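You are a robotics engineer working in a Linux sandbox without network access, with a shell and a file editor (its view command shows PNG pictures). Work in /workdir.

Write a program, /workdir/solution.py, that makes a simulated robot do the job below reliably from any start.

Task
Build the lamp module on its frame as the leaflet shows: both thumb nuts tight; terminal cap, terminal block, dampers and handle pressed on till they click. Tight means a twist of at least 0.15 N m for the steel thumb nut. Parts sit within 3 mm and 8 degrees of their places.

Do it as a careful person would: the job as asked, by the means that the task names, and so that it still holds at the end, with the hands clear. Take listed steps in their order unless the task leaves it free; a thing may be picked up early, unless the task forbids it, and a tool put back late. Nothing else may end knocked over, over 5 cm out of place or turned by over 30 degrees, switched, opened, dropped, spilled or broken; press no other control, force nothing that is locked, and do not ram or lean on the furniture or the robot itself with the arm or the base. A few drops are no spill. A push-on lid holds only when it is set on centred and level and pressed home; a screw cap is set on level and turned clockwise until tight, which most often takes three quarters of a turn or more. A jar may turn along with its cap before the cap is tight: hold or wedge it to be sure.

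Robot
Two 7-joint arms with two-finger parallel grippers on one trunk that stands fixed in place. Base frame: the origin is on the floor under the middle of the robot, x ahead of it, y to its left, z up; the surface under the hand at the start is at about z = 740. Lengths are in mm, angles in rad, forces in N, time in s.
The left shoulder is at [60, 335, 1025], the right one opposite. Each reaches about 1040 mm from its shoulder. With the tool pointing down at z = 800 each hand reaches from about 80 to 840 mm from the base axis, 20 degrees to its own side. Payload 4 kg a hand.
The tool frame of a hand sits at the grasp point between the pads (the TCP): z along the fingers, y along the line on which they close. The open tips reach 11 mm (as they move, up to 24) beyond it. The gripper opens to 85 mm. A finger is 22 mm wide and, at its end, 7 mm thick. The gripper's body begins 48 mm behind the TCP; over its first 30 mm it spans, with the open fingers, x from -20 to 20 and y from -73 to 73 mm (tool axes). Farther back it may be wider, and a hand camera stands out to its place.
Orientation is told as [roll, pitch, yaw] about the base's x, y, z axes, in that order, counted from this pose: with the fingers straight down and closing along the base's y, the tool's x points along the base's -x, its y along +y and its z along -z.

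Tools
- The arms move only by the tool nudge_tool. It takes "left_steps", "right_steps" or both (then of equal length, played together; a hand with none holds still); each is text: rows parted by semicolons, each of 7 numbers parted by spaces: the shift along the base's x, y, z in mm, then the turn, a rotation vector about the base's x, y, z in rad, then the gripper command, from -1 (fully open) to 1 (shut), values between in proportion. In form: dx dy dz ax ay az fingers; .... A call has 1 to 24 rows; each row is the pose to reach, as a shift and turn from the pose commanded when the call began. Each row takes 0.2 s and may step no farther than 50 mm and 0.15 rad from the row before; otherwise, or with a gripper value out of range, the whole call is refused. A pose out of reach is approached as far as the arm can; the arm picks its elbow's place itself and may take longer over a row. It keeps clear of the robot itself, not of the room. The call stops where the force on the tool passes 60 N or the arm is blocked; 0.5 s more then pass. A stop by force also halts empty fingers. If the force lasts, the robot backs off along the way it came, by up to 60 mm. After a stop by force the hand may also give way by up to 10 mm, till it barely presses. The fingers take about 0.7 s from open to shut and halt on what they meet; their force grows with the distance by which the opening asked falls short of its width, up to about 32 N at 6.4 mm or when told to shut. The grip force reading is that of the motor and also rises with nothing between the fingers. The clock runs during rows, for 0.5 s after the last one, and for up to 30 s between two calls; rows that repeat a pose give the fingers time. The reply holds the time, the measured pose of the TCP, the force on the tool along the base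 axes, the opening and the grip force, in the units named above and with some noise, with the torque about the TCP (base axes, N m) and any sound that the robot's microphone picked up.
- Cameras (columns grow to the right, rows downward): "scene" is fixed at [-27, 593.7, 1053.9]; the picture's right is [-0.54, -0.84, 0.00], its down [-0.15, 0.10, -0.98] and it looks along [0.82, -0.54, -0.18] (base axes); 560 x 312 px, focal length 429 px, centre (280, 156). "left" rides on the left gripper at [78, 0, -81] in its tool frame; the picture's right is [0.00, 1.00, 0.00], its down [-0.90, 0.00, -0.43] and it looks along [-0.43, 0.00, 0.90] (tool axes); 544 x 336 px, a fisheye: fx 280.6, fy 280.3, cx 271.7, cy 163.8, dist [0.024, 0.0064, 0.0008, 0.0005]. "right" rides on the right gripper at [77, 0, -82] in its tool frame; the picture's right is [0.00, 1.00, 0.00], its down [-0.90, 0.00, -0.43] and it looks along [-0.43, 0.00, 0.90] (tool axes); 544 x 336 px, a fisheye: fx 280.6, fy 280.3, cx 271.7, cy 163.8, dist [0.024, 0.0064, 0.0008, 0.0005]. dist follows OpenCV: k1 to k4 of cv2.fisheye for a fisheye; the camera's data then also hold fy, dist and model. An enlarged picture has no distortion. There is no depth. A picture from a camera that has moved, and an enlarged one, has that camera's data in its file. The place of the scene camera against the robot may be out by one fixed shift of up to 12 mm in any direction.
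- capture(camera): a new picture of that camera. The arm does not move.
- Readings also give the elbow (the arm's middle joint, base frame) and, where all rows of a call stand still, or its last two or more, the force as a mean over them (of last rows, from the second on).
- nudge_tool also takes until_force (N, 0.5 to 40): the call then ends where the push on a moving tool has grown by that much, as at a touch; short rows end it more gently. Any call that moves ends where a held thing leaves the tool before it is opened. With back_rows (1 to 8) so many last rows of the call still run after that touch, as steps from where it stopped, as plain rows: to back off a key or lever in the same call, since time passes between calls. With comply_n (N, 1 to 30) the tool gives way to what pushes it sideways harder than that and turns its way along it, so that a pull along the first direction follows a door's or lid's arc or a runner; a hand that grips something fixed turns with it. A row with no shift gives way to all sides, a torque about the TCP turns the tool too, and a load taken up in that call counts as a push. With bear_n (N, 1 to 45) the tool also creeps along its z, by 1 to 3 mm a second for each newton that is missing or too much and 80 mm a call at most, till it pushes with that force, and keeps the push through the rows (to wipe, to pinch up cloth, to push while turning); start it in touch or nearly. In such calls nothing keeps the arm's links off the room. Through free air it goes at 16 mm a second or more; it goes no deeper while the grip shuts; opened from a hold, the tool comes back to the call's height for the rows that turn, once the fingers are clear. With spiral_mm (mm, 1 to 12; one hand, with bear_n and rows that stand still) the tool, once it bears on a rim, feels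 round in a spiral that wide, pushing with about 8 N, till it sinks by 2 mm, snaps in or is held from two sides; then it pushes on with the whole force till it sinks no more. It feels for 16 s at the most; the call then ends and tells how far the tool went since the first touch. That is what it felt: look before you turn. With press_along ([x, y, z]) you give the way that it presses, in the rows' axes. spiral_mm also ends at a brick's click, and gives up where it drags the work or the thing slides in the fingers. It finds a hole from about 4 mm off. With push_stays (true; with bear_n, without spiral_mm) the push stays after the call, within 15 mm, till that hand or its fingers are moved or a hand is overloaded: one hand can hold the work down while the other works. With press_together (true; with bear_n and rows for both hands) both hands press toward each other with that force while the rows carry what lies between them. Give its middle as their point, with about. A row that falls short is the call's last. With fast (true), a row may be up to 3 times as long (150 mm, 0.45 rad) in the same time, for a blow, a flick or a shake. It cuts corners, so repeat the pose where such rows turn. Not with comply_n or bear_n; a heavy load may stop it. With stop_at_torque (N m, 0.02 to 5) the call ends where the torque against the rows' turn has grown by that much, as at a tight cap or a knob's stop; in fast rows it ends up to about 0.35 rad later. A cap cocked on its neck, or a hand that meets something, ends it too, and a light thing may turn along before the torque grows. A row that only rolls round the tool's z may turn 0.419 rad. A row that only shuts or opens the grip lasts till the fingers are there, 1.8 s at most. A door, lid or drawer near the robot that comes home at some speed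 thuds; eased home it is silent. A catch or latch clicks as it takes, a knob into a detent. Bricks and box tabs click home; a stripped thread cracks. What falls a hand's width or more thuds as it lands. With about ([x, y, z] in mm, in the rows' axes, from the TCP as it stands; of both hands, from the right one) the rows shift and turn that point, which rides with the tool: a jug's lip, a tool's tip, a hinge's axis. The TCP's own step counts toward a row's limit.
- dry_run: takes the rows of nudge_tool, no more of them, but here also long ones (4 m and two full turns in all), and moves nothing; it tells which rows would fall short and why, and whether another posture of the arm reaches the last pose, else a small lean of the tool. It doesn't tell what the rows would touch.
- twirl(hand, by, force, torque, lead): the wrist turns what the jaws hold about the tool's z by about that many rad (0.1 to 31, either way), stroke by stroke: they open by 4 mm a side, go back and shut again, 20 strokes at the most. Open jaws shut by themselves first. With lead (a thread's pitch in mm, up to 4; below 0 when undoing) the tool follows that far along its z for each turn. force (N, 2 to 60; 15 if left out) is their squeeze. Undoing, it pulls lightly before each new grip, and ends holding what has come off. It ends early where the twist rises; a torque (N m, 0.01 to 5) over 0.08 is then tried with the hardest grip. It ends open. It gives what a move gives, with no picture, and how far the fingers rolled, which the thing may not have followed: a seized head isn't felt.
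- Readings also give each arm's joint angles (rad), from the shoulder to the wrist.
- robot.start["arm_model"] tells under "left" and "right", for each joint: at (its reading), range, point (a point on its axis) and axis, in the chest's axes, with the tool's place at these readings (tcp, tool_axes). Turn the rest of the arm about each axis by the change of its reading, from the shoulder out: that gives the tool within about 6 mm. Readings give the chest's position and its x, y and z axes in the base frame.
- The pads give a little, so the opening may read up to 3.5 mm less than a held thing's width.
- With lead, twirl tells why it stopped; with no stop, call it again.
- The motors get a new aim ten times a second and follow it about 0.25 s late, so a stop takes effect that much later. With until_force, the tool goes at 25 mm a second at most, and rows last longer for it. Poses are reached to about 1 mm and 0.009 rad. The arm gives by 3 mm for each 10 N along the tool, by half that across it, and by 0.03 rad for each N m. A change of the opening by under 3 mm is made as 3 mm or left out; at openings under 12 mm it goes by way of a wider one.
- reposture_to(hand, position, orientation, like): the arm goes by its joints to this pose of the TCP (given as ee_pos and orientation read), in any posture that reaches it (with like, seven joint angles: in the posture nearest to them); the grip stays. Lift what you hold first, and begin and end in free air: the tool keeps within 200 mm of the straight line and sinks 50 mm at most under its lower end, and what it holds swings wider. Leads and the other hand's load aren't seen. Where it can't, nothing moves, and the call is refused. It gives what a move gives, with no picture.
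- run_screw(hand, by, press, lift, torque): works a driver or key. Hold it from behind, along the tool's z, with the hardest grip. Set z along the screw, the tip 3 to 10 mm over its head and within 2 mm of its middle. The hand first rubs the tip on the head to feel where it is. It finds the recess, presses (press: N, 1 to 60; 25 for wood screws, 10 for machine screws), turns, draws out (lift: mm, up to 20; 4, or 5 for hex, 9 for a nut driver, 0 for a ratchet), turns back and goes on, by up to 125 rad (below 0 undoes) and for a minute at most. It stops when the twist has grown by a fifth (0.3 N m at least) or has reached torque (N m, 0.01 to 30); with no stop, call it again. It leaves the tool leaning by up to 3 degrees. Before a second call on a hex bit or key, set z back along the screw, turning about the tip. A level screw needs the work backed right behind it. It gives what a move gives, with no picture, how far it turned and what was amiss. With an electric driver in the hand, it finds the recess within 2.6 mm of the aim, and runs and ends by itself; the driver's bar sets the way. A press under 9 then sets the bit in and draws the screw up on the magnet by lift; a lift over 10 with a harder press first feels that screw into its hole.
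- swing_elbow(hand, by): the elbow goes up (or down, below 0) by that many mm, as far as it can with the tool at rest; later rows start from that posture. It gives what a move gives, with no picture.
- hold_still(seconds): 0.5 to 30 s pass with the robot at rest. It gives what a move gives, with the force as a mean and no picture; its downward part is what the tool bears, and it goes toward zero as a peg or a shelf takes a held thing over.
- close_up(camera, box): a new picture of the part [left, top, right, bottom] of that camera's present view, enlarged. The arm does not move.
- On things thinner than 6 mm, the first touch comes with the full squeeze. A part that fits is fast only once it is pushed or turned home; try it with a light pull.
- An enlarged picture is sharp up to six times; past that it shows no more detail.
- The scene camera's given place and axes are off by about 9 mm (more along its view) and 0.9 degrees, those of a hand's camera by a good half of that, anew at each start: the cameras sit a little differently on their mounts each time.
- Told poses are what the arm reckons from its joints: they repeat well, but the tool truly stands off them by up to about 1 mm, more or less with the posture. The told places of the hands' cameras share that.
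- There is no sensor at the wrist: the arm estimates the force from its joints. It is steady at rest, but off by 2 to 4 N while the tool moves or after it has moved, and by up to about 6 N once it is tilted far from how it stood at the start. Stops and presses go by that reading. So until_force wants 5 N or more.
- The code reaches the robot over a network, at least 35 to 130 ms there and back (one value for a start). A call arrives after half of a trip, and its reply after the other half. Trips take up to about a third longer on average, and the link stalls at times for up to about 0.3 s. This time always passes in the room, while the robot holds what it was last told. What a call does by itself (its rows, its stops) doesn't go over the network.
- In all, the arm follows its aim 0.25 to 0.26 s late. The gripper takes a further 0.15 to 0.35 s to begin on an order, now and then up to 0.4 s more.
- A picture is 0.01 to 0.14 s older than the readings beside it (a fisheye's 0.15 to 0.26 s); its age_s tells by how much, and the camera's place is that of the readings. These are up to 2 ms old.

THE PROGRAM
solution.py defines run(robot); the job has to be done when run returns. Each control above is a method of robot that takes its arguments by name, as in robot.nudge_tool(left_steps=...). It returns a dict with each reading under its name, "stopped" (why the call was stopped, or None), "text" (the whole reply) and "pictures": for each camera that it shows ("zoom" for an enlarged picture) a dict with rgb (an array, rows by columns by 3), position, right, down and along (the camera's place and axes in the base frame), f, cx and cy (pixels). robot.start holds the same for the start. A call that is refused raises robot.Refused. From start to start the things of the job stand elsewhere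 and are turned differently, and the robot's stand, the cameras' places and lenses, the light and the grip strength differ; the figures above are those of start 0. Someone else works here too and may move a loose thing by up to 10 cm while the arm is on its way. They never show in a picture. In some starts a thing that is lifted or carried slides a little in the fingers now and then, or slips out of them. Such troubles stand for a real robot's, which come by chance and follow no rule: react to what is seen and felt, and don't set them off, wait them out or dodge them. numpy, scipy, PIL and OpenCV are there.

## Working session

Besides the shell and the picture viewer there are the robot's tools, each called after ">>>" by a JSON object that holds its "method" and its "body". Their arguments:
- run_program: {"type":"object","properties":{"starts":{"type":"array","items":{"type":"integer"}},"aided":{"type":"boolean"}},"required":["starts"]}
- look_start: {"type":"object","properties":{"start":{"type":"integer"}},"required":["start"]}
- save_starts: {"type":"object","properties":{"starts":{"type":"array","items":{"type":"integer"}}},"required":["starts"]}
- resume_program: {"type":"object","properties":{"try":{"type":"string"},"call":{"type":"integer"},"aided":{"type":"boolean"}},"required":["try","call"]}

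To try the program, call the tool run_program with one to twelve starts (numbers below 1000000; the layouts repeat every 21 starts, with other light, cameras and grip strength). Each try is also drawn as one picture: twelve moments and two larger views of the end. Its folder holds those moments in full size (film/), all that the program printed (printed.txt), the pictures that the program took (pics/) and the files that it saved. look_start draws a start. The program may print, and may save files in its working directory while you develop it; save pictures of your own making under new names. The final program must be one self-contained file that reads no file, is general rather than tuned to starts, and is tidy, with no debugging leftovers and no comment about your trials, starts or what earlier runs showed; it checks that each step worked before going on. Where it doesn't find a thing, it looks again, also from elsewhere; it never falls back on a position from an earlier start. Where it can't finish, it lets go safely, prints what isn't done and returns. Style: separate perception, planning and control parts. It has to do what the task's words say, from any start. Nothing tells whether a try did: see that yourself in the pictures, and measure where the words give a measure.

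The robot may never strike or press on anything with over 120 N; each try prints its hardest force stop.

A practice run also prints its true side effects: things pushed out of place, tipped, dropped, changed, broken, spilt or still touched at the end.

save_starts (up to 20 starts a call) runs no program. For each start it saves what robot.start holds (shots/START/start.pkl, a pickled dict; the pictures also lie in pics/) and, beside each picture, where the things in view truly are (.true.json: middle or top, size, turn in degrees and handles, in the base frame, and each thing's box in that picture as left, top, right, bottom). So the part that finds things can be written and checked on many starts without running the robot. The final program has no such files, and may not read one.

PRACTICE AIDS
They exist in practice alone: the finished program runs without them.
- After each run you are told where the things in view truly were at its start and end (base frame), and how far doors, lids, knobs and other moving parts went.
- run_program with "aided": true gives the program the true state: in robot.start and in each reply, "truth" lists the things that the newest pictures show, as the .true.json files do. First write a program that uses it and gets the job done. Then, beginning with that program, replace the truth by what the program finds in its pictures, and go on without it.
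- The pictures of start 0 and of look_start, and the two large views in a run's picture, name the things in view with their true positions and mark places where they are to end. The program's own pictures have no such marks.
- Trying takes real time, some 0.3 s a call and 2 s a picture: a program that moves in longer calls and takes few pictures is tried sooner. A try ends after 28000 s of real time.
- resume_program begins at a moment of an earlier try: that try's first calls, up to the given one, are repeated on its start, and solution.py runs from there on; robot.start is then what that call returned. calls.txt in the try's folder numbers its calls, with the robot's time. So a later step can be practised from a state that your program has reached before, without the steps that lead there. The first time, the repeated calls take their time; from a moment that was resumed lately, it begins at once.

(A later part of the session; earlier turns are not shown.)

```bash
cd /workdir && wc -l src/*.py && grep -n "0.42\|0.40\|0\.4\b" src/e_xmeasure.py
```

```text
after 024: reposture_to at start (POSTURE), pinches/plan_freeing fallback added (dev/p4.py tests saved stuck cases; dev/s7.py run n = stray overlay)
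   197 src/a_base.py
   120 src/b_models.py
   148 src/b_parts.py
   198 src/c_view.py
    51 src/d_find.py
   212 src/e_recognise.py
   139 src/e_stray.py
    94 src/e_xmeasure.py
   447 src/f_plan.py
   231 src/g_arm.py
   338 src/h_job.py
  2175 total
38:        if support < 0.42:
66:        stayed = locate([view], load.kind.shape, guess, [0.5, 0.4, 0.15, 0.01, 0.015, 0.01], others, about=pads)
67:        slid = locate([view], load.kind.shape, guess, [0.3, 0.4, 5, 0.01, 0.2, 0.01], others, slides, pads, tries=3)
69:        if support > 0.4:
```

```bash
cd /workdir && cat src/a_base.py && cat src/e_xmeasure.py
```

```text
"""Builds the lamp module on its frame, in the order of the leaflet.

Lengths are in mm, angles in rad, forces in N.  A pose is a 4 x 4 matrix; `a_b` is the pose of b in a's axes.
"""
import contextlib
import dataclasses
import functools
import itertools

import cv2
import numpy as np
from scipy.spatial import ConvexHull, cKDTree
from scipy.spatial.transform import Rotation


class Trouble(Exception):
    """A move or a check went wrong; the step may be tried again."""


# ======================================================================================================
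# Geometry
# ======================================================================================================

UP = np.array([0.0, 0.0, 1.0])
DOWN = np.diag([-1.0, 1.0, -1.0, 1.0])      # the tool's axes at orientation zero


def pose(shift=(0, 0, 0), turn=(0, 0, 0)):
    """Pose from a shift and a rotation vector."""
    m = np.eye(4)
    m[:3, :3] = cv2.Rodrigues(np.array(turn, float))[0]
    m[:3, 3] = shift
    return m


def poses(values):
    """Poses from rows of three shifts and a rotation vector."""
    m = np.tile(np.eye(4), (len(values), 1, 1))
    m[:, :3, :3], m[:, :3, 3] = Rotation.from_rotvec(values[:, 3:]).as_matrix(), values[:, :3]
    return m


def upright(x, y, z, yaw=0.0):
    return pose((x, y, z), (0, 0, yaw))


def raised(m, height):
    return pose((0, 0, height)) @ m


def at_least(m, height):
    return raised(m, max(height - m[2, 3], 0))


def inverse(m):
    out = np.eye(4)
    out[:3, :3] = m[:3, :3].T
    out[:3, 3] = -m[:3, :3].T @ m[:3, 3]
    return out


def apply(m, points):
    return np.asarray(points, float) @ m[:3, :3].T + m[:3, 3]


def turn_of(m):
    return Rotation.from_matrix(m[:3, :3]).as_rotvec()


def yaw_of(m):
    return np.arctan2(m[..., 1, 0] - m[..., 0, 1], m[..., 0, 0] + m[..., 1, 1])


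def tilt_of(m):
    return np.arccos(np.clip(m[..., 2, 2], -1, 1))


def wrap(angle, period=2 * np.pi):
    return (angle + period / 2) % period - period / 2


def norm(v):
    return float(np.linalg.norm(v))


def grid(*ranges):
    """All combinations of values from ranges given as (half width, step)."""
    return np.array(list(itertools.product(*[np.arange(-(half // step), half // step + 0.5) * step
                                             for half, step in ranges])))


def box(x0, x1, y0, y1, z0, z1, bevel=0.0):
    """Corner points of a box whose edges are bevelled."""
    low, high = np.minimum([x0, y0, z0], [x1, y1, z1]), np.maximum([x0, y0, z0], [x1, y1, z1])
    signs = np.array(list(itertools.product((-1, 1), repeat=3)), float)
    middle, half = (low + high) / 2, (high - low) / 2
    if not bevel:
        return middle + signs * half
    return np.vstack([middle + signs * (half - bevel * (1 - axis)) for axis in np.eye(3)])


def circle(x, y, z, radius, n=32):
    a = np.arange(n) * 2 * np.pi / n
    return np.column_stack([x + radius * np.cos(a), y + radius * np.sin(a), np.full(n, z)])


def lathe(x, y, profile, n=32):
    """Points of an upright round body; profile lists (radius, height)."""
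    return np.vstack([circle(x, y, z, r, n) for r, z in profile])


def rectangle(x0, x1, y0, y1, z):
    return np.array([[x0, y0, z], [x1, y0, z], [x1, y1, z], [x0, y1, z]], float)


def panel(x0, x1, y, z0, z1):
    """An upright rectangle that faces away from the plane y = 0."""
    return np.array([[x0, y, z0], [x0, y, z1], [x1, y, z1], [x1, y, z0]], float)[::int(np.sign(y))]


class Shape:
    """A rigid thing: convex solids that show edges, flat marks on it, and solids that only hide things."""

    def __init__(self, solids=(), marks=(), hidden=(), creases=True):
        self.points = np.vstack([*solids, *marks, *hidden])
        self.bodies, self.planes, self.balls = [*solids, *hidden], [], []
        edges, first = [], 0
        for number, points in enumerate(solids):
            edges += self._solid_edges(self._add_solid(points), first, number, creases)
            first += len(points)
        for points in marks:
            facing = np.cross(points[1] - points[0], points[2] - points[1])
            facing /= norm(facing)
            edges += [(first + i, first + (i + 1) % len(points), -1, True, facing, facing) for i in range(len(points))]
            first += len(points)
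        for points in hidden:
            self._add_solid(points)
        self.start, self.end, self.owner, self.crease, self.side_a, self.side_b = map(np.array, zip(*edges))

    def _add_solid(self, points):
        hull = ConvexHull(points)
        self.planes.append(np.unique(hull.equations.round(6), axis=0))
        middle = (points.min(0) + points.max(0)) / 2
        self.balls.append((middle, np.linalg.norm(points - middle, axis=1).max()))
        return hull

    @staticmethod
    def _solid_edges(hull, first, number, creases):
        edges = []
        for face, (corners, neighbours) in enumerate(zip(hull.simplices, hull.neighbors)):
            for k, other in enumerate(neighbours):
                a, b = hull.equations[face, :3], hull.equations[other, :3]
                if other > face and a @ b < 0.99999:
                    i, j = np.delete(corners, k)
                    edges.append((first + i, first + j, number, creases and a @ b < 0.85, a, b))
        return edges

    def holds(self, points, depth):
        """Whether any of the points lies so deep inside this shape."""
        return any(((points @ planes[:, :3].T + planes[:, 3]).max(1) < -depth).any() for planes in self.planes)

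    def hides(self, eye, points, owners=None, margin=0.0):
        """Which points lie behind or inside this shape as seen from eye (all in the shape's axes)."""
        hidden = np.zeros(len(points), bool)
        rays = eye - points
        rays /= np.linalg.norm(rays, axis=1, keepdims=True)
        for number, (planes, (middle, radius)) in enumerate(zip(self.planes, self.balls)):
            near = ~hidden & (np.linalg.norm(np.cross(middle - points, rays), axis=1) < radius + margin)
            if owners is not None:
                near &= owners != number
            if not near.any():
                continue
            height = points[near] @ planes[:, :3].T + planes[:, 3] - margin
            rate = rays[near] @ planes[:, :3].T
            crossing = -height / np.where(np.abs(rate) < 1e-9, 1e-9, rate)
            enter = np.where(rate <= -1e-9, crossing, -np.inf).max(1)
            leave = np.where(rate > -1e-9, crossing, np.inf).min(1)
            hidden[near] = leave > np.maximum(enter, 0.15 + 3 * margin)
        return hidden

    def edge_samples(self, eye, spacing):
        """Samples on the edges that eye can see: (edge numbers, fractions along them)."""
        a, b = self.points[self.start], self.points[self.end]
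        sight = eye - a
        sight /= np.linalg.norm(sight, axis=1, keepdims=True)
        front_a, front_b = (sight * self.side_a).sum(1), (sight * self.side_b).sum(1)
        shown = (front_a * front_b < 0) | (self.crease & (np.minimum(front_a, front_b) > 0.12))
        reach = np.cumsum(np.linalg.norm(b - a, axis=1) * shown)
        along = np.arange(spacing / 2, reach[-1], spacing)
        edges = np.searchsorted(reach, along)
        fractions = 1 - (reach[edges] - along) / np.linalg.norm(b - a, axis=1)[edges]
        seen = ~self.hides(eye, self.at(edges, fractions), self.owner[edges])
        return edges[seen], fractions[seen]

    def at(self, edges, fractions):
        a, b = self.points[self.start[edges]], self.points[self.end[edges]]
        return a + (b - a) * fractions[:, None]


# ======================================================================================================
# Perception: measuring from close by with the camera of an arm
# ======================================================================================================

class Eyes:
    """Takes enlarged pictures and corrects the poses in the bench's record by them."""

    def __init__(self, bench):
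        self.bench = bench

    def _in_the_way(self, arm, thing):
        return self.bench.solids(thing.middle, thing, 130) + ([arm.held.solid] if arm.load and arm.load.kind is not FRAME else [])

    def see_frame(self, arm):
        """Measures where the frame stands, and the first time with each arm, how high the bench top seems."""
        frame = self.bench.frame
        view = arm.look_at(frame.points, 5)
        guess = upright(*frame.place[:2, 3], TABLE, yaw_of(frame.place))
        for search in (plane_search(4.5, 0.04, 1.0, 0.01), plane_search(18, 0.2, 1.5, 0.02)):
            place, support = locate([view], FRAME_SHAPE, guess, [8, 8, 0.3 if arm.levelled else 2, 0.003, 0.003, 0.1],
                                    self._in_the_way(arm, frame), search, tries=3)
            if support > 0.48:
                break
        else:
            raise Trouble("the frame is not where it was")
        if not arm.levelled:
            arm.level(TABLE - place[2, 3])
            place[2, 3] = TABLE
        self.bench.place_frame(place)

    def see_thing(self, arm, thing, spread, search=None, margin=8):
        """Measures the pose of a part that is expected within `spread` of its recorded one."""
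        view = arm.look_at(thing.points, margin)
        spread = np.array(spread) * [1, 1, 1, 1, 1, 1e-3 if thing.kind.is_round and tilt_of(thing.place) < 0.2 else 1]
        place, support = locate([view], thing.kind.shape, thing.place, spread, self._in_the_way(arm, thing), search, tries=3)
        if support < 0.42:
            self.bench.doubt(thing)
            raise Trouble(f"the {thing.kind.name} is not where it was")
        thing.place = place

    def see_before_grip(self, arm, thing):
        if thing.kind is FRAME:
            return self.see_frame(arm)
        turn = 0 if thing.kind.is_round and tilt_of(thing.place) < 0.2 else 0.05
        return self.see_thing(arm, thing, [3, 3, 0.3, 0.003, 0.003, 0.06], plane_search(3, turn))

    def see_gripped(self, arm, thing, part_tool):
        """Measures a thing that the closing fingers have centred and squared between them."""
        if thing.kind is FRAME:
            return self.see_frame(arm)
        pads = pose((0, 0, tip_depth(arm.gap) - 5))
        off = inverse(arm.tool @ pads) @ thing.place @ part_tool @ pads
        thing.place = arm.tool @ pads @ pose(off[:3, 3] * (1, 0, 1), turn_of(off) * (0, 1, 0)) @ inverse(part_tool @ pads)
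        return self.see_thing(arm, thing, [1.5, 1.5, 0.2, 0.02, 0.02, 0.05], margin=4)

    def see_load(self, arm, in_the_open):
        """Checks how the part lies between the fingers, in which it may have slid.  Among other things it may be hidden."""
        load = arm.load
        view = arm.look_at(arm.held.points, 8)
        guess = view.tool @ load.place
        pads = upright(*apply(view.tool, (0, 0, tip_depth(arm.gap) - 5)), yaw_of(view.tool @ DOWN))
        slides = grid((0, 1), (0, 1), (6, 1), (0, 1), (0.3, 0.04), (0, 1)) - (0, 0, 4, 0, 0, 0)
        others = self.bench.solids(guess[:3, 3], reach=130)
        stayed = locate([view], load.kind.shape, guess, [0.5, 0.4, 0.15, 0.01, 0.015, 0.01], others, about=pads)
        slid = locate([view], load.kind.shape, guess, [0.3, 0.4, 5, 0.01, 0.2, 0.01], others, slides, pads, tries=3)
        place, support = slid if slid[1] > stayed[1] + 0.06 else stayed
        if support > 0.4:
            load.place = inverse(view.tool) @ place
        elif in_the_open:
            raise Trouble(f"the {load.kind.name} is not seen in the hand")

    def see_seat(self, arm, seat):
        """Where the seat of the part in the hand is now.  The cap's goes by the lamp, which has some play on the frame."""
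        self.see_frame(arm)
        goal = self.bench.frame.place @ seat
        if arm.load.kind is not CAP:
            return goal
        mounted = self.bench.mounted()
        lamp = next(thing for thing in mounted if thing.kind is LAMP)
        view = arm.look_at(apply(lamp.place, circle(0, 0, 40, 14)), 8)
        others = [thing.solid for thing in [*mounted, arm.held] if thing is not lamp]
        return locate([view], LAMP_SHAPE, lamp.place, [1, 1, 0.3, 0.005, 0.005, 1e-4], others)[0] @ inverse(lamp.place) @ goal

    def see_in_seat(self, arm, thing, seat, play=0.5):
        """Measures a part that was let go in its seat.  Returns the seat's pose."""
        height = thing.place[2, 3] - (self.bench.frame.place @ seat)[2, 3]
        self.see_frame(arm)
        goal = self.bench.frame.place @ seat
        thing.place = raised(goal, height)
        rises = np.outer(np.arange(-1, thing.kind.entry + 1) - height, [0, 0, 1, 0, 0, 0])
        self.see_thing(arm, thing, [play, play, 3, play / 25, play / 25, 0.02], rises, margin=6)
        return goal
```

```bash
cd /workdir && cat src/b_parts.py src/g_arm.py
```

```text
# ======================================================================================================
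# The parts and the leaflet's steps
# ======================================================================================================

@dataclasses.dataclass(frozen=True)
class Faces:
    """Two opposite faces by which a part may be gripped.  A round part has lines for faces."""
    heading: float              # the way in which the fingers close, in the part's axes
    width: float
    half_length: float
    low: float
    high: float
    floor: float = -np.inf      # the fingers stay above this height on the part
    middle: tuple = (0, 0)

    @property
    def place(self):
        """Axes in which the fingers close along y."""
        return upright(*self.middle, 0, self.heading - ALONG_Y)


@dataclasses.dataclass(frozen=True, eq=False)
class Kind:
    name: str
    shape: Shape
    colours: tuple
    ways: int                   # so many turns about its upright axis fit the seat alike
    faces: tuple = ()
    entry: float = 0.0          # so high above its seat it first meets guides, pins or studs
    fastening: str = "loose"    # or "click", or "thread"
    sidestep: tuple = (0, 0)    # it comes down this far beside its seat, to pass its neighbours
    tips: tuple = ()            # the turns by which it may have tipped over
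    bearing: int = None         # so many of its solids bear it then; the others are thin trim

    @property
    def is_round(self):
        return self.ways == ROUND

    @property
    def hold_above(self):
        """It isn't let go higher above its seat than this."""
        return min(self.entry / 2.5, 2.2) if self.fastening == "loose" else self.entry - 2.5

    @property
    def height(self):
        return self.shape.points[:, 2].max()

    @property
    def turns(self):
        return np.array([upright(0, 0, 0, k * 2 * np.pi / self.ways) for k in range(self.ways)])

    @property
    def centre(self):
        return np.array([0, 0, self.height / 2])

    def lying(self, tip):
        """Its pose when it is tipped so and lies on the plane z = 0, with its centre over the origin."""
        turned = pose(turn=tip)
        return pose(-np.append(apply(turned, self.centre)[:2], self.lowest(turned))) @ turned

    def lowest(self, place):
        return apply(place, np.vstack(self.shape.bodies[:self.bearing]))[:, 2].min()


ROUND = 24
ALONG_X, ALONG_Y = 0.0, np.pi / 2
PALE = ("grey", "cream", "lilac")
STANDING, ABOUT_X, ABOUT_Y, OVER = (0, 0, 0), (np.pi / 2, 0, 0), (0, np.pi / 2, 0), (0, np.pi, 0)

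FRAME = Kind("frame", FRAME_SHAPE, ("black",), 1,
             tuple(Faces(s * ALONG_Y, 58.2, 4, 17, 25.5, 18, (-25, 0)) for s in BOTH))
HOLDER = Kind("parts holder", HOLDER_SHAPE, PALE, 2)
GLASS = Kind("front glass", GLASS_SHAPE, PALE, 4, (Faces(ALONG_Y, 32, 15, 1, 9),), 4, tips=(ABOUT_Y,))
LAMP = Kind("lamp", LAMP_SHAPE, PALE, 4, tuple(Faces(k * np.pi / 12, 18, 0, 32, 47, 33.5) for k in range(6)), 6)
SCREEN = Kind("vent screen", SCREEN_SHAPE, ("yellow",), 2,
              (Faces(ALONG_X, 40, 2, 1, 27), Faces(ALONG_Y, 6, 19, 1, 27)), 11, tips=(ABOUT_X, ABOUT_Y), bearing=1)
PLATE = Kind("clamp plate", PLATE_SHAPE, PALE, 2, (Faces(ALONG_Y, 58, 17, 0, 14),), 12.5)
NUT = Kind("thumb nut", NUT_SHAPE, PALE, ROUND, (Faces(ALONG_Y, 22.6, 0, 20, 30, 18),), 10, "thread",
           tips=((0, 1.39, 0), OVER))
CAP = Kind("terminal cap", CAP_SHAPE, ("orange", "yellow"), ROUND, (Faces(ALONG_Y, 16, 0, 1, 15),), 8.5, "click",
           tips=(ABOUT_Y, OVER))
DUCT = Kind("air duct", DUCT_SHAPE, ("grey",), 2,
            (Faces(ALONG_X, 44, 5, 1, 31), Faces(ALONG_Y, 11, 21, 1, 31)), 10, sidestep=(3, 0),
            tips=(ABOUT_X, ABOUT_Y, OVER), bearing=1)
BLOCK = Kind("terminal block", BLOCK_SHAPE, ("cream", "yellow"), 2,
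             (Faces(ALONG_X, 15, 11, 1, 23), Faces(ALONG_Y, 24, 7, 1, 23)), 7, "click", tips=(ABOUT_X, ABOUT_Y, OVER))
CARD = Kind("hour counter card", CARD_SHAPE, ("green", "bench", "black", "yellow"), 2,
            (Faces(ALONG_X, 22, 2, 1, 27), Faces(ALONG_Y, 5.5, 10, 1, 27)), 10, tips=(ABOUT_X, ABOUT_Y, OVER), bearing=1)
DAMPER = Kind("damper", DAMPER_SHAPE, ("blue",), ROUND, (Faces(ALONG_Y, 15, 0, 1, 15),), 10, "click",
              sidestep=(-3, 0), tips=(ABOUT_Y, OVER))
HANDLE = Kind("handle", HANDLE_SHAPE, ("red",), 2,
              (Faces(ALONG_X, 12, 21, 29, 38), Faces(ALONG_Y, 46, 4, 30, 37)), 10, "click", tips=(ABOUT_X, ABOUT_Y, OVER))

# The kind of part and its seat in the frame's axes, in the leaflet's order.
STEPS = [(GLASS, upright(0, 0, FLOOR)),
         (LAMP, upright(0, 0, 20)),
         *[(SCREEN, upright(0, s * 35.5, FLOOR)) for s in BOTH],
         (PLATE, upright(0, 0, 25.7)),
         *[(NUT, upright(x, y, 28.3)) for x, y in STUDS],
         (CAP, upright(0, 0, 68)),
         (DUCT, upright(56, 0, FLOOR, np.pi / 2)),
         (BLOCK, upright(76, 20, FLOOR)),
         (CARD, upright(76, -20, FLOOR, np.pi / 2)),
         *[(DAMPER, upright(-54, s * 31, FLOOR)) for s in BOTH],
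         (HANDLE, upright(-70, 0, FLOOR))]

# Where the flat parts wait, in the holder's axes.
SLOTS = [(kind, upright(x, 0, 8, np.pi / 2)) for kind, x in ((SCREEN, -55), (SCREEN, -20), (DUCT, 18), (CARD, 55))]


@dataclasses.dataclass(eq=False)
class Thing:
    kind: Kind
    place: np.ndarray

    @property
    def points(self):
        return apply(self.place, self.kind.shape.points)

    @property
    def middle(self):
        return (self.points.min(0) + self.points.max(0)) / 2

    @property
    def solid(self):
        return self.kind.shape, self.place

    @property
    def ways(self):
        """Its poses that are alike; of a round part that lies on its side, only those with a level y axis."""
        return self.place @ self.kind.turns[::ROUND // 2 if self.kind.is_round and abs(self.place[2, 2]) < 0.9 else 1]

    def error(self, goal):
        """How far it stands beside and above a pose, and by what angle it is turned from it."""
        offset = inverse(goal) @ self.place
        turn = tilt_of(offset) if self.kind.is_round else min(norm(turn_of(offset @ way)) for way in self.kind.turns)
        return norm(offset[:2, 3]), offset[2, 3], turn

    def has_entered(self, goal):
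        """Whether it stands in the guides or on the pin of that seat."""
        beside, above, turn = self.error(goal)
        return beside < 2 and above < self.kind.entry - 2.5 and turn < 0.14

    def is_seated(self, goal):
        beside, above, turn = self.error(goal)
        return beside < 2 and above < 2.2 and turn < 0.08


# ======================================================================================================
# Control: one arm with its gripper and camera
# ======================================================================================================

TIGHT = 0.25            # N m: the twist asked for, with room for what the reading may be off
POSTURE = [-0.6, 0.45, -0.5, 1.75, 0.25, 1.0, 0.4]      # joint angles at rest: the elbow up and a little outward


def finger_command(gap):
    return float(np.clip(1 - gap / 42.5, -1, 1))


def straight_path(side, start, goal, step):
    """Tool poses along a line, turning the way round that the last joint allows and leaning where reach asks for it."""
    ends = []
    for tool in (start, goal):
        yaw = middle_yaw(side, tool) + wrist_roll(side, tool)
        ends.append([*tool[:3, 3], *turn_of(tool @ DOWN @ upright(0, 0, 0, -yaw))[:2], yaw])
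    change = np.subtract(ends[1], ends[0])
    count = int(max(norm(change[:3]) / step, (norm(change[3:5]) + abs(change[5])) / 0.11)) + 1
    path = [pose(v[:3], (*v[3:5], 0)) @ upright(0, 0, 0, v[5]) @ DOWN for v in np.linspace(*ends, count + 1)[1:]]
    return list(within_reach(side, path, WRIST_REACH + 5)[0])


class Arm:
    CLEAR = TABLE + 135     # at this height of the TCP the empty hand passes over everything

    def __init__(self, robot, side):
        self.robot, self.side = robot, side
        self.lens = robot.start["pictures"][side]
        self.clicks = 0         # how many were heard during its calls
        self.load = None        # the part that it holds, with its pose in the tool's axes
        self.datum = 0.0        # added to told heights, so that the camera sees the bench top at TABLE
        self.levelled = False
        self.in_posture = False
        self._read(robot.start)
        self.fingers = finger_command(self.gap)
        self.told_mount = self.mount = inverse(self.tool) @ told_camera(self.lens)
        self.settled = True

    def _read(self, reply):
        turn = Rotation.from_euler("xyz", reply[self.side + "_orientation"]).as_rotvec()
        self.tool = raised(pose(reply[self.side + "_ee_pos"], turn) @ DOWN, self.datum)
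        self.gap = reply[self.side + "_finger_gap"]
        self.force = np.array(reply[self.side + "_ft_force"], float)

    @property
    def held(self):
        """The load as it stands in the room."""
        return Thing(self.load.kind, self.tool @ self.load.place)

    def holds(self, width):
        return abs(self.gap + 1 - width) < 3.5

    def call(self, control, **arguments):
        try:
            reply = getattr(self.robot, control)(**arguments)
        except self.robot.Refused as refusal:
            raise Trouble(f"{control} was refused: {refusal}") from refusal
        self.clicks += any(line.startswith("heard") and ("snap" in line or "click" in line) for line in reply["text"].splitlines())
        if control != "close_up":
            self._read(reply)
            self.settled = control == "hold_still"
        return reply

    def play(self, rows, **options):
        """Plays rows of shift, turn and gripper command from where the tool stands."""
        text = ";".join(" ".join(f"{v:.4f}" for v in row) for row in rows)
        self.fingers = rows[-1][6]
        return self.call("nudge_tool", **{self.side + "_steps": text}, **options)

    def row_to(self, goal):
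        return (*(goal[:3, 3] - self.tool[:3, 3]), *turn_of(goal @ inverse(self.tool)), self.fingers)

    def move(self, *goals, step=45, **options):
        """Goes in straight lines through the goals, which have to be reached."""
        path = [self.tool]
        for goal in goals:
            if not np.allclose(goal, path[-1]):
                path += straight_path(self.side, path[-1], goal, step)
                path.append(path[-1])
        for first in range(1, len(path), 24):
            stretch = path[first:first + 24]
            stopped = self.play([self.row_to(goal) for goal in stretch], **options)["stopped"]
            if stopped:
                raise Trouble(f"the {self.side} hand was stopped: {stopped}")
            short = self.row_to(stretch[-1])
            if norm(short[:3]) > 6 or norm(short[3:6]) > 0.1:
                self.in_posture = False
                raise Trouble(f"the {self.side} hand fell short")

    def lift(self, height):
        """Goes straight up, slowly at first, also from a touch."""
        top, rises = self.tool[2, 3] + height, np.unique(np.minimum([4, 8, 12, 16, 24, *range(40, 400, 25)], height))
        stopped = self.play([(0, 0, rise, 0, 0, 0, self.fingers) for rise in (*rises, height)])["stopped"]
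        if stopped and not self.load and "left the tool" in stopped:
            self.lift(top - self.tool[2, 3])
        elif stopped:
            raise Trouble(f"the {self.side} hand was stopped: {stopped}")

    def travel(self, goal, height=CLEAR, step=45, gap=None):
        """Goes up, sets the fingers to that gap, goes across and down."""
        if gap is not None and abs(gap - self.gap) > 0.5:
            self.move(at_least(self.tool, height), step=step)
            self.open_to(gap)
        self.move(at_least(self.tool, height), at_least(goal, height), goal, step=step)

    def park(self):
        """Goes to rest.  Where its posture is in doubt, it goes by its joints into the one that the planning counts on."""
        spot, yaw = [470, 430 * SIDES[self.side], 930], 2.75 * SIDES[self.side]
        if not self.in_posture:
            self.in_posture = True
            self.lift(max(spot[2] - self.tool[2, 3], 4))
            self.call("reposture_to", hand=self.side, position=spot, orientation=[0, 0, yaw], like=POSTURE)
        elif norm(self.tool[:3, 3] - spot) > 10:
            self.travel(upright(*spot, yaw) @ DOWN)

    def line_up(self, goal):
        """Makes good what friction in the joints left of a move from above, by coming down anew."""
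        goal = within_reach(self.side, goal, WRIST_REACH + 5)[0][0]
        for _ in range(3):
            if norm(self.tool[:2, 3] - goal[:2, 3]) < 0.25 and norm(turn_of(goal @ inverse(self.tool))) < 0.008:
                return
            self.play([self.row_to(raised(goal, up)) for up in (3, 6, 6, 4, 2, 0, 0)])

    def lower(self, depth, force, step=1.0):
        """Goes straight down until it touches with that force."""
        count = min(int(depth / step) + 1, 24)
        return self.play([(0, 0, -depth * (k + 1) / count, 0, 0, 0, self.fingers) for k in range(count)], until_force=force)

    def land(self, depth):
        """Goes straight down to what lies about so far below, until another push gets no farther."""
        near = self.tool[2, 3] - depth + 20
        for _ in range(8):
            height = self.tool[2, 3]
            self.lower(*((height - near, 8, 5) if height > near + 10 else (28, 6, 1.2)))
            if height - self.tool[2, 3] < 2.5:
                return

    def press(self, most):
        """Presses down from a touch, harder step by step, until a click is heard or the force is `most`; then eases off.

        The outstretched arm gives outward under load, so the aim is led inward to keep the push straight.
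        """
        idle, clicks, total = self.force, self.clicks, np.zeros(3)
        outward = wrist_offset(self.side, self.tool)[:2] / norm(wrist_offset(self.side, self.tool)[:2])
        for _ in range(18):
            push = self.force - idle
            if self.clicks > clicks or push[2] > most:
                break
            depth = np.clip(0.8 * (most + 1 - push[2]), 2, 4.5)
            step = np.append(0.35 * push[:2] - 0.25 * depth * outward, -depth)
            if self.play([(*step * share, 0, 0, 0, self.fingers) for share in (0.5, 1, 1, 1)])["stopped"]:
                return
            total += step
        self.play([(*-total * share, 0, 0, 0, self.fingers) for share in np.linspace(0.125, 1, 8)])

    def bear_down(self, force):
        """Presses down and keeps the push until this hand moves again."""
        self.play([(0, 0, 0, 0, 0, 0, self.fingers)] * 6, bear_n=force, press_along=[0, 0, -1], push_stays=True)

    def stroke(self, axis, grasp, angles, torque=None):
        """One stroke at a nut: back with open fingers, shut, clockwise, open.  Tells whether that torque stopped it."""
        def rows(first, last, step, fingers):
            between = np.linspace(first, last, int(np.ceil(abs(last - first) / step)) + 1)[1:]
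            return [(*self.row_to(axis @ upright(0, 0, 0, angle) @ grasp.part_tool)[:6], fingers) for angle in between]

        opened = finger_command(grasp.release_gap)
        back = rows(wrap(yaw_of(self.tool @ DOWN) - yaw_of(axis @ grasp.part_tool @ DOWN)), angles[0], 0.145, opened)
        back.append((*back[-1][:6], 1.0))
        if torque is None:
            turn = rows(*angles, 0.145, 1.0)
            self.play(back + turn + [(*turn[-1][:6], opened)])
            return False
        self.play(back)
        stopped = self.play(rows(*angles, 0.07, 1.0), stop_at_torque=torque)["stopped"]
        self.call("hold_still", seconds=0.5)
        self.open_to(grasp.release_gap)
        return bool(stopped)

    def tighten(self, axis, grasp, angles):
        """Turns a nut on for up to four turns, till the twist stops three strokes running.  Tells whether it did."""
        stops = 0
        for _ in range(int(8 * np.pi / np.ptp(angles))):
            stops = stops + 1 if self.stroke(axis, grasp, angles, TIGHT) else 0
            if stops == 1:
                self.stroke(axis, grasp, angles)        # as hard as the grip allows
            if stops == 3:
                return True
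        return False

    def open_to(self, gap):
        self.play([(0, 0, 0, 0, 0, 0, finger_command(gap))])

    def shut(self):
        self.open_to(0)

    def picture(self, box):
        if not self.settled:
            self.call("hold_still", seconds=0.5)
        return self.call("close_up", camera=self.side, box=[int(round(v)) for v in box])["pictures"]["zoom"]

    def view(self, box):
        return View(self.picture(box), self.told_mount, self.mount, self.gap, self.datum)

    def look_at(self, points, margin):
        """An enlarged view that holds these points with a margin (mm) round them."""
        lens, points = self.lens, apply(inverse(self.tool @ self.mount), points)
        pixels = fisheye_pixels(points, [lens["f"], lens["fy"]], [lens["cx"], lens["cy"]], lens["dist"])
        middle = np.clip((pixels.min(0) + pixels.max(0)) / 2, [100, 45], [444, 290])
        half = np.maximum(np.ptp(pixels, axis=0) / 2 + margin * lens["f"] / norm(points.mean(0)), 45)
        half = np.maximum(half, 0.6 * half.max())
        return self.view([*np.maximum(middle - half, [50, 0]), *np.minimum(middle + half, [494, 336])])

    def level(self, rise):
        self.datum, self.tool, self.levelled = self.datum + rise, raised(self.tool, rise), True

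    def calibrate(self):
        """Finds how the camera sits on the hand.  Returns the support of that fit."""
        shots, told = [], []
        for gap, box in ((17, (202, 170, 342, 320)), (64, (142, 150, 402, 336))):
            self.open_to(gap)
            shots.append((self.picture(box), self.gap))
            told.append(inverse(self.tool) @ told_camera(shots[-1][0]))
        told.append(self.told_mount)
        self.told_mount = pose(np.mean([m[:3, 3] for m in told], 0), np.mean([turn_of(m) for m in told], 0))
        views = [View(picture, self.told_mount, self.told_mount, gap) for picture, gap in shots]
        self.mount, support = fit_mount(views, self.told_mount)
        return support
```

```bash
cd /workdir && cat src/h_job.py
```

```text
# ======================================================================================================
# Control: the job
# ======================================================================================================

SURVEYS = [[(x, y) for y, row in ((-210, 1), (50, 1), (300, -1)) for x in (570, 690, 810)[::row]],
           [(x, y) for y, row in ((-340, 1), (-90, -1), (170, 1), (430, -1)) for x in (540, 650, 760, 870)[::row]]]
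SURVEY_BOX = (122, 0, 422, 175)
ASIDES = [(0, 0), (0, 0), (0, -0.7), (0, 0.7), (0.7, 0), (-0.7, 0),     # tried in turn where a part lands on its guides
          *itertools.product((-0.7, 0.7), repeat=2), (0, -1.4), (0, 1.4), (1.4, 0), (-1.4, 0)]
PITCH = 0.8             # of the studs
FIRM = 51.0             # N: the hardest push on a part
ATTEMPTS = 8


class Job:
    def __init__(self, robot):
        self.arms = {side: Arm(robot, side) for side in SIDES}
        self.bench = Bench()
        self.eyes = Eyes(self.bench)
        self.steps = list(STEPS)        # those still to do
        self.grasp = None               # by which the part in hand is held
        self.clicks_before = 0          # those heard before the present step
        self.surveyed = False
        self.frame_drawn = False

    @property
    def clicks(self):
        return sum(arm.clicks for arm in self.arms.values())

    def take(self, side):
        """The arm that works next; the other one stands aside."""
        for arm in self.arms.values():
            if arm.side != side:
                arm.park()
        return self.arms[side]

    # ---- getting ready

    def calibrate(self):
        """Finds how each camera sits on its hand, against another background if need be."""
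        for arm in self.arms.values():
            arm.park()
            for _ in range(3):
                if arm.calibrate() > 0.7:
                    break
                arm.move(pose(arm.tool[:3, 3], (0, 0, -0.5 * SIDES[arm.side])) @ pose(-arm.tool[:3, 3]) @ arm.tool)

    def look_down(self, spot, distance, side=None):
        """Brings a camera over a spot.  Returns its arm."""
        arm = self.take(side or ("left" if spot[1] > 0 else "right"))
        arm.travel(plan_lookout(arm.side, arm.mount, spot[:2], distance), gap=max(arm.gap, 63))
        return arm

    def inspect(self, lead):
        """Looks round a lead from above and from the sides.  Records the part and returns it, if it is there."""
        spot = np.append(lead.middle[:2], min(lead.middle[2], TABLE + 40))
        room = spot + lead.points - lead.middle
        views = []
        with contextlib.suppress(Trouble):
            views.append(self.look_down(spot, 235).look_at(room, STRAY_REACH + 6))
            for side, tool in plan_side_views({side: arm.mount for side, arm in self.arms.items()}, spot):
                arm = self.take(side)
                arm.travel(tool, gap=max(arm.gap, 63))
                views.append(arm.look_at(room, STRAY_REACH))
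        thing = find_stray(views, lead, self.bench.things()) if len(views) > 1 else None
        if thing:
            self.bench.loose.append(thing)
        return thing

    def survey(self):
        """Looks over the whole bench; for what is missing, again from elsewhere and then from close by."""
        bench, views, kinds = self.bench, [], [kind for kind, _ in self.steps]
        wary = bench.frame is not None
        for spots in SURVEYS:
            views += [self.look_down(spot, 330).view(SURVEY_BOX) for spot in spots]
            bench.recognise(views, kinds, wary)
            if bench.frame and not bench.missing(kinds):
                break
        if not bench.frame:
            raise Trouble("the frame is not found")
        for side in ("right", "left"):
            if side == "left" or not self.arms[side].levelled:
                self.eyes.see_frame(self.look_down(bench.frame.middle, 230, side))
        for kind in bench.missing(kinds):
            any(self.inspect(lead) for lead in leads_to(kind, bench, views))
        bench.leads, self.surveyed = [], True

    def draw_frame(self):
        """Slides the frame a little, if that brings its seats within better reach."""
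        frame, goal = self.bench.frame, plan_frame_place(self.bench)
        plan = goal is not None and plan_transfer(self.bench, frame, goal)
        if plan:
            arm = self.grip(frame, plan)
            self.frame_drawn = True
            arm.move(goal @ inverse(arm.load.place), step=5)
            self.bench.place_frame(self.let_go(arm).place)
            self.eyes.see_frame(arm)
        self.frame_drawn = True

    # ---- handling a part

    def grip(self, thing, plan):
        """Takes hold of a thing.  Returns the arm."""
        arm, self.grasp = self.take(plan.side), plan.grasp
        thing.place = plan.places[0]
        if thing.kind is not FRAME:
            self.bench.doubt(thing)
        arm.travel(raised(plan.tool, 40), gap=self.grasp.open_gap)
        self.eyes.see_before_grip(arm, thing)
        goal = within_reach(arm.side, thing.place @ self.grasp.part_tool)[0][0]
        arm.move(raised(goal, 28))
        arm.move(goal, step=5, until_force=10)
        arm.shut()
        if not arm.holds(self.grasp.width):
            raise Trouble(f"the fingers did not close on the {thing.kind.name}")
        self.eyes.see_gripped(arm, thing, self.grasp.part_tool)
        arm.load = Thing(thing.kind, inverse(arm.tool) @ thing.place)
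        return arm

    def let_go(self, arm):
        """Opens the fingers and takes the hand away.  Returns the thing that it held, where it was let go."""
        thing, arm.load = arm.held, None
        arm.open_to(self.grasp.release_gap)
        arm.lift(44)
        return thing

    def check_load(self, arm, in_the_open=True):
        if not arm.holds(self.grasp.width):
            raise Trouble(f"the {arm.load.kind.name} has slipped from the fingers")
        self.eyes.see_load(arm, in_the_open)

    def carry(self, arm, place):
        """Brings the part in hand over that place, above all that stands on the bench."""
        goal, points = place @ inverse(arm.load.place), np.vstack([arm.load.points, *HAND_BODY])
        height = TABLE + 100 - min((points @ tool[2, :3]).min() for tool in (arm.tool, goal))
        arm.lift(14)
        arm.travel(at_least(goal, height), height, step=25)

    def set_down(self, arm):
        """Lowers the part in hand till it touches, and lets go.  Returns it as a lead."""
        arm.land(arm.load.kind.lowest(arm.held.place) - TABLE)
        self.bench.doubt(self.let_go(arm))
        return self.bench.leads[0]

    def relay(self, thing):
        """Moves a part that can't be fetched as it lies to a free spot, standing or a step nearer to that."""
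        plan = plan_relaying(self.bench, thing) or plan_freeing(self.bench, thing)
        if not plan:
            raise Trouble(f"no way is found to take the {thing.kind.name}")
        arm = self.grip(thing, plan)
        self.carry(arm, plan.places[1])
        self.check_load(arm)
        arm.move(at_least(plan.places[1] @ inverse(arm.load.place), arm.tool[2, 3] - 20), step=10)
        if not self.inspect(self.set_down(arm)):
            raise Trouble(f"the {thing.kind.name} has not stayed where it was put")

    def insert(self, arm, seat, aim):
        """Lowers the part in hand to `aim`, which is in or just above its seat (both in the frame's axes)."""
        kind, frame = arm.load.kind, self.bench.frame
        self.carry(arm, frame.place @ pose((*kind.sidestep, 0)) @ aim)
        self.check_load(arm)
        self.eyes.see_frame(arm)
        if np.abs(apply(self.grasp.part_tool, arm.load.points) - kind.shape.points).max() > 3:
            plan = plan_setting_in(self.bench, arm.side, arm.load, self.grasp, frame.place @ seat)
            if not plan:
                raise Trouble(f"the {kind.name} lies awkwardly in the hand")
            aim = inverse(frame.place) @ plan.places[0]
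        drop = aim[2, 3] - seat[2, 3]
        seat, hover = raised(aim, -drop), max(kind.entry, drop) + 3
        beside = raised(frame.place @ pose((*kind.sidestep, 0)) @ seat @ inverse(arm.load.place), hover)
        arm.travel(raised(beside, 22), arm.tool[2, 3], step=25)
        arm.move(beside, raised(frame.place @ seat @ inverse(arm.load.place), hover), step=5, until_force=10)
        as_carried = arm.load.place
        for aside in ASIDES:
            arm.load.place = as_carried
            self.check_load(arm, in_the_open=False)
            goal = self.eyes.see_seat(arm, seat)
            arm.line_up(raised(goal @ pose((*aside, 0)) @ inverse(arm.load.place), hover))
            arm.lower(hover - drop if drop > 1 else hover + 8, 8)
            if arm.held.error(goal)[1] < drop + kind.hold_above:
                return
            arm.move(raised(goal @ inverse(arm.load.place), hover + 4), raised(goal @ inverse(arm.load.place), hover), step=4)
        raise Trouble(f"the {kind.name} does not go into its seat")

    def choose_part(self, kind, seat):
        """The handiest part of this kind and the plan to fetch it; one that lies badly is first stood up."""
        for _ in range(6):
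            things = [thing for thing in self.bench.loose if thing.kind is kind]
            things = [thing for thing in things if overlaps(thing, self.bench.frame)] or things
            if not things:
                raise Trouble(f"no {kind.name} is seen")
            plans = [(plan, thing) for thing in things if tilt_of(thing.place) < 0.4
                     for plan in [plan_transfer(self.bench, thing, self.bench.frame.place @ seat)] if plan]
            if plans:
                return min(plans, key=lambda pair: pair[0].cost)
            self.relay(things[0])
        raise Trouble(f"the {kind.name} does not come to stand")

    def bring(self, kind, seat):
        """Fetches a part of this kind and lets it go in its seat.  Returns the arm and the part."""
        plan, thing = self.choose_part(kind, seat)
        aim = inverse(self.bench.frame.place) @ plan.places[1]
        arm = self.grip(thing, plan)
        self.insert(arm, seat, aim)
        self.bench.loose.append(self.let_go(arm))
        return arm, self.bench.loose[-1]

    # ---- fastening

    def press_home(self, arm, thing, seat):
        """Presses on a part with shut finger tips, harder each time, until it clicks.  Returns the arm that did it."""
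        goal = self.bench.frame.place @ seat
        plan = plan_press(self.bench, thing, goal, [arm.side]) or plan_press(self.bench, thing, goal)
        if not plan:
            raise Trouble(f"no way is found to press on the {thing.kind.name}")
        height = thing.place[2, 3] - goal[2, 3]
        arm = self.take(plan.side)
        arm.travel(raised(plan.tool, height + 15), gap=0)
        arm.move(raised(plan.tool, height + 3), step=4, until_force=10)
        arm.line_up(raised(plan.tool, height + 3))
        arm.lower(height + 12, 6)
        arm.press(FIRM)
        arm.lift(max(Arm.CLEAR - arm.tool[2, 3], 30))
        arm.open_to(63)
        return arm

    def screw_down(self, nut, seat):
        """Turns a nut down its stud until it is tight, while the other hand holds the frame."""
        turning, stroke = plan_turning(self.bench, nut)
        holding = turning and plan_holding(self.bench, turning, stroke)
        if not holding:
            raise Trouble("no way is found to turn the thumb nut")
        holder = self.take(holding.side)
        holder.travel(raised(holding.tool, 15), gap=0)
        holder.lower(22, 6, step=3)
        holder.bear_down(15)
        arm, grasp, heading = self.arms[turning.side], turning.grasp, yaw_of(turning.places[0])
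        arm.travel(raised(turning.tool, 40), gap=grasp.release_gap)
        for number in range(8):
            goal = self.eyes.see_in_seat(arm, nut, seat, play=0.15)
            axis, height = upright(*nut.place[:3, 3], heading), nut.place[2, 3] - goal[2, 3]
            if number == 0:
                arm.move(raised(axis @ grasp.part_tool, 20))
                arm.move(axis @ grasp.part_tool, step=5, until_force=10)
            free_strokes = min(int((height - 1.0) / PITCH * 2 * np.pi / np.ptp(stroke)), 10)
            if free_strokes < 2:
                break
            for _ in range(free_strokes):
                arm.stroke(axis, grasp, stroke)
        tight = arm.tighten(axis, grasp, stroke)
        self.eyes.see_in_seat(arm, nut, seat, play=0.15)
        arm.move(axis @ grasp.part_tool)
        arm.lift(44)
        arm.park()
        holder.lift(55)
        if not tight:
            print("The fingers slip on the thumb nut before its twist is felt for sure.")

    # ---- the steps

    def mount(self, kind, seat):
        """One step of the leaflet, from wherever an earlier attempt left it."""
        goal = self.bench.frame.place @ seat
        thing = next((thing for thing in self.bench.loose if thing.kind is kind and thing.has_entered(goal)), None)
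        if thing and (kind.fastening != "loose" or thing.is_seated(goal)):
            arm = self.look_down(self.bench.frame.middle, 230, "left")
        else:
            arm, thing = self.bring(kind, seat)
        if not thing.has_entered(self.eyes.see_in_seat(arm, thing, seat)):
            self.bench.doubt(thing)
            raise Trouble(f"the {kind.name} has not stayed in its seat")
        if kind.fastening == "click":
            self.eyes.see_in_seat(self.press_home(arm, thing, seat), thing, seat)
            if self.clicks == self.clicks_before:
                raise Trouble(f"the {kind.name} has not clicked")
        if kind.fastening == "thread":
            self.screw_down(thing, seat)
        if not thing.is_seated(self.bench.frame.place @ seat):
            raise Trouble(f"the {kind.name} is not down in its seat")
        self.bench.loose.remove(thing)
        self.bench.built.append((kind, seat))
        self.clicks_before = self.clicks

    def clear_hands(self):
        """After trouble: puts down what is held, and takes both hands up from the work."""
        for arm in sorted(self.arms.values(), key=lambda arm: arm.gap < 2):
            if arm.load and arm.load.kind is not FRAME:
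                self.bench.doubt(arm.held)
                arm.shut()
                if arm.gap > 1.5:
                    with contextlib.suppress(Trouble):
                        self.carry(arm, plan_putting_down(self.bench, arm.side, arm.held, arm.load, self.grasp.width))
                    self.set_down(arm)
            arm.load = None
            if arm.tool[2, 3] < Arm.CLEAR - 5:
                if arm.fingers > 0.99 and arm.gap > 1.5:
                    arm.open_to(min(arm.gap + 7, 85))
                arm.lift(Arm.CLEAR - arm.tool[2, 3])
        for arm in self.arms.values():
            if not arm.in_posture:
                arm.park()

    def step(self):
        """Does the next step of the leaflet; first, and after any trouble, it looks over the bench."""
        if not self.surveyed:
            self.clear_hands()
            self.survey()
        if not self.frame_drawn:
            self.draw_frame()
        self.mount(*self.steps[0])
        self.steps, self.bench.leads = self.steps[1:], []

    def finish(self):
        self.clear_hands()
        for arm in self.arms.values():
            arm.park()

    def persist(self, action):
        """Tries an action until it goes through.  Tells whether it did."""
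        for _ in range(ATTEMPTS):
            try:
                action()
                return True
            except Exception as trouble:        # also where a picture leaves the arithmetic nothing to work on
                print(f"Trouble: {trouble}.")
                self.surveyed = False
        return False


def run(robot):
    job = Job(robot)
    going = job.persist(job.calibrate)
    while going and job.steps:
        going = job.persist(job.step)
    job.persist(job.finish)
    print("Not done: " + ", ".join(kind.name for kind, _ in job.steps) if job.steps else "The lamp module is built.")
```

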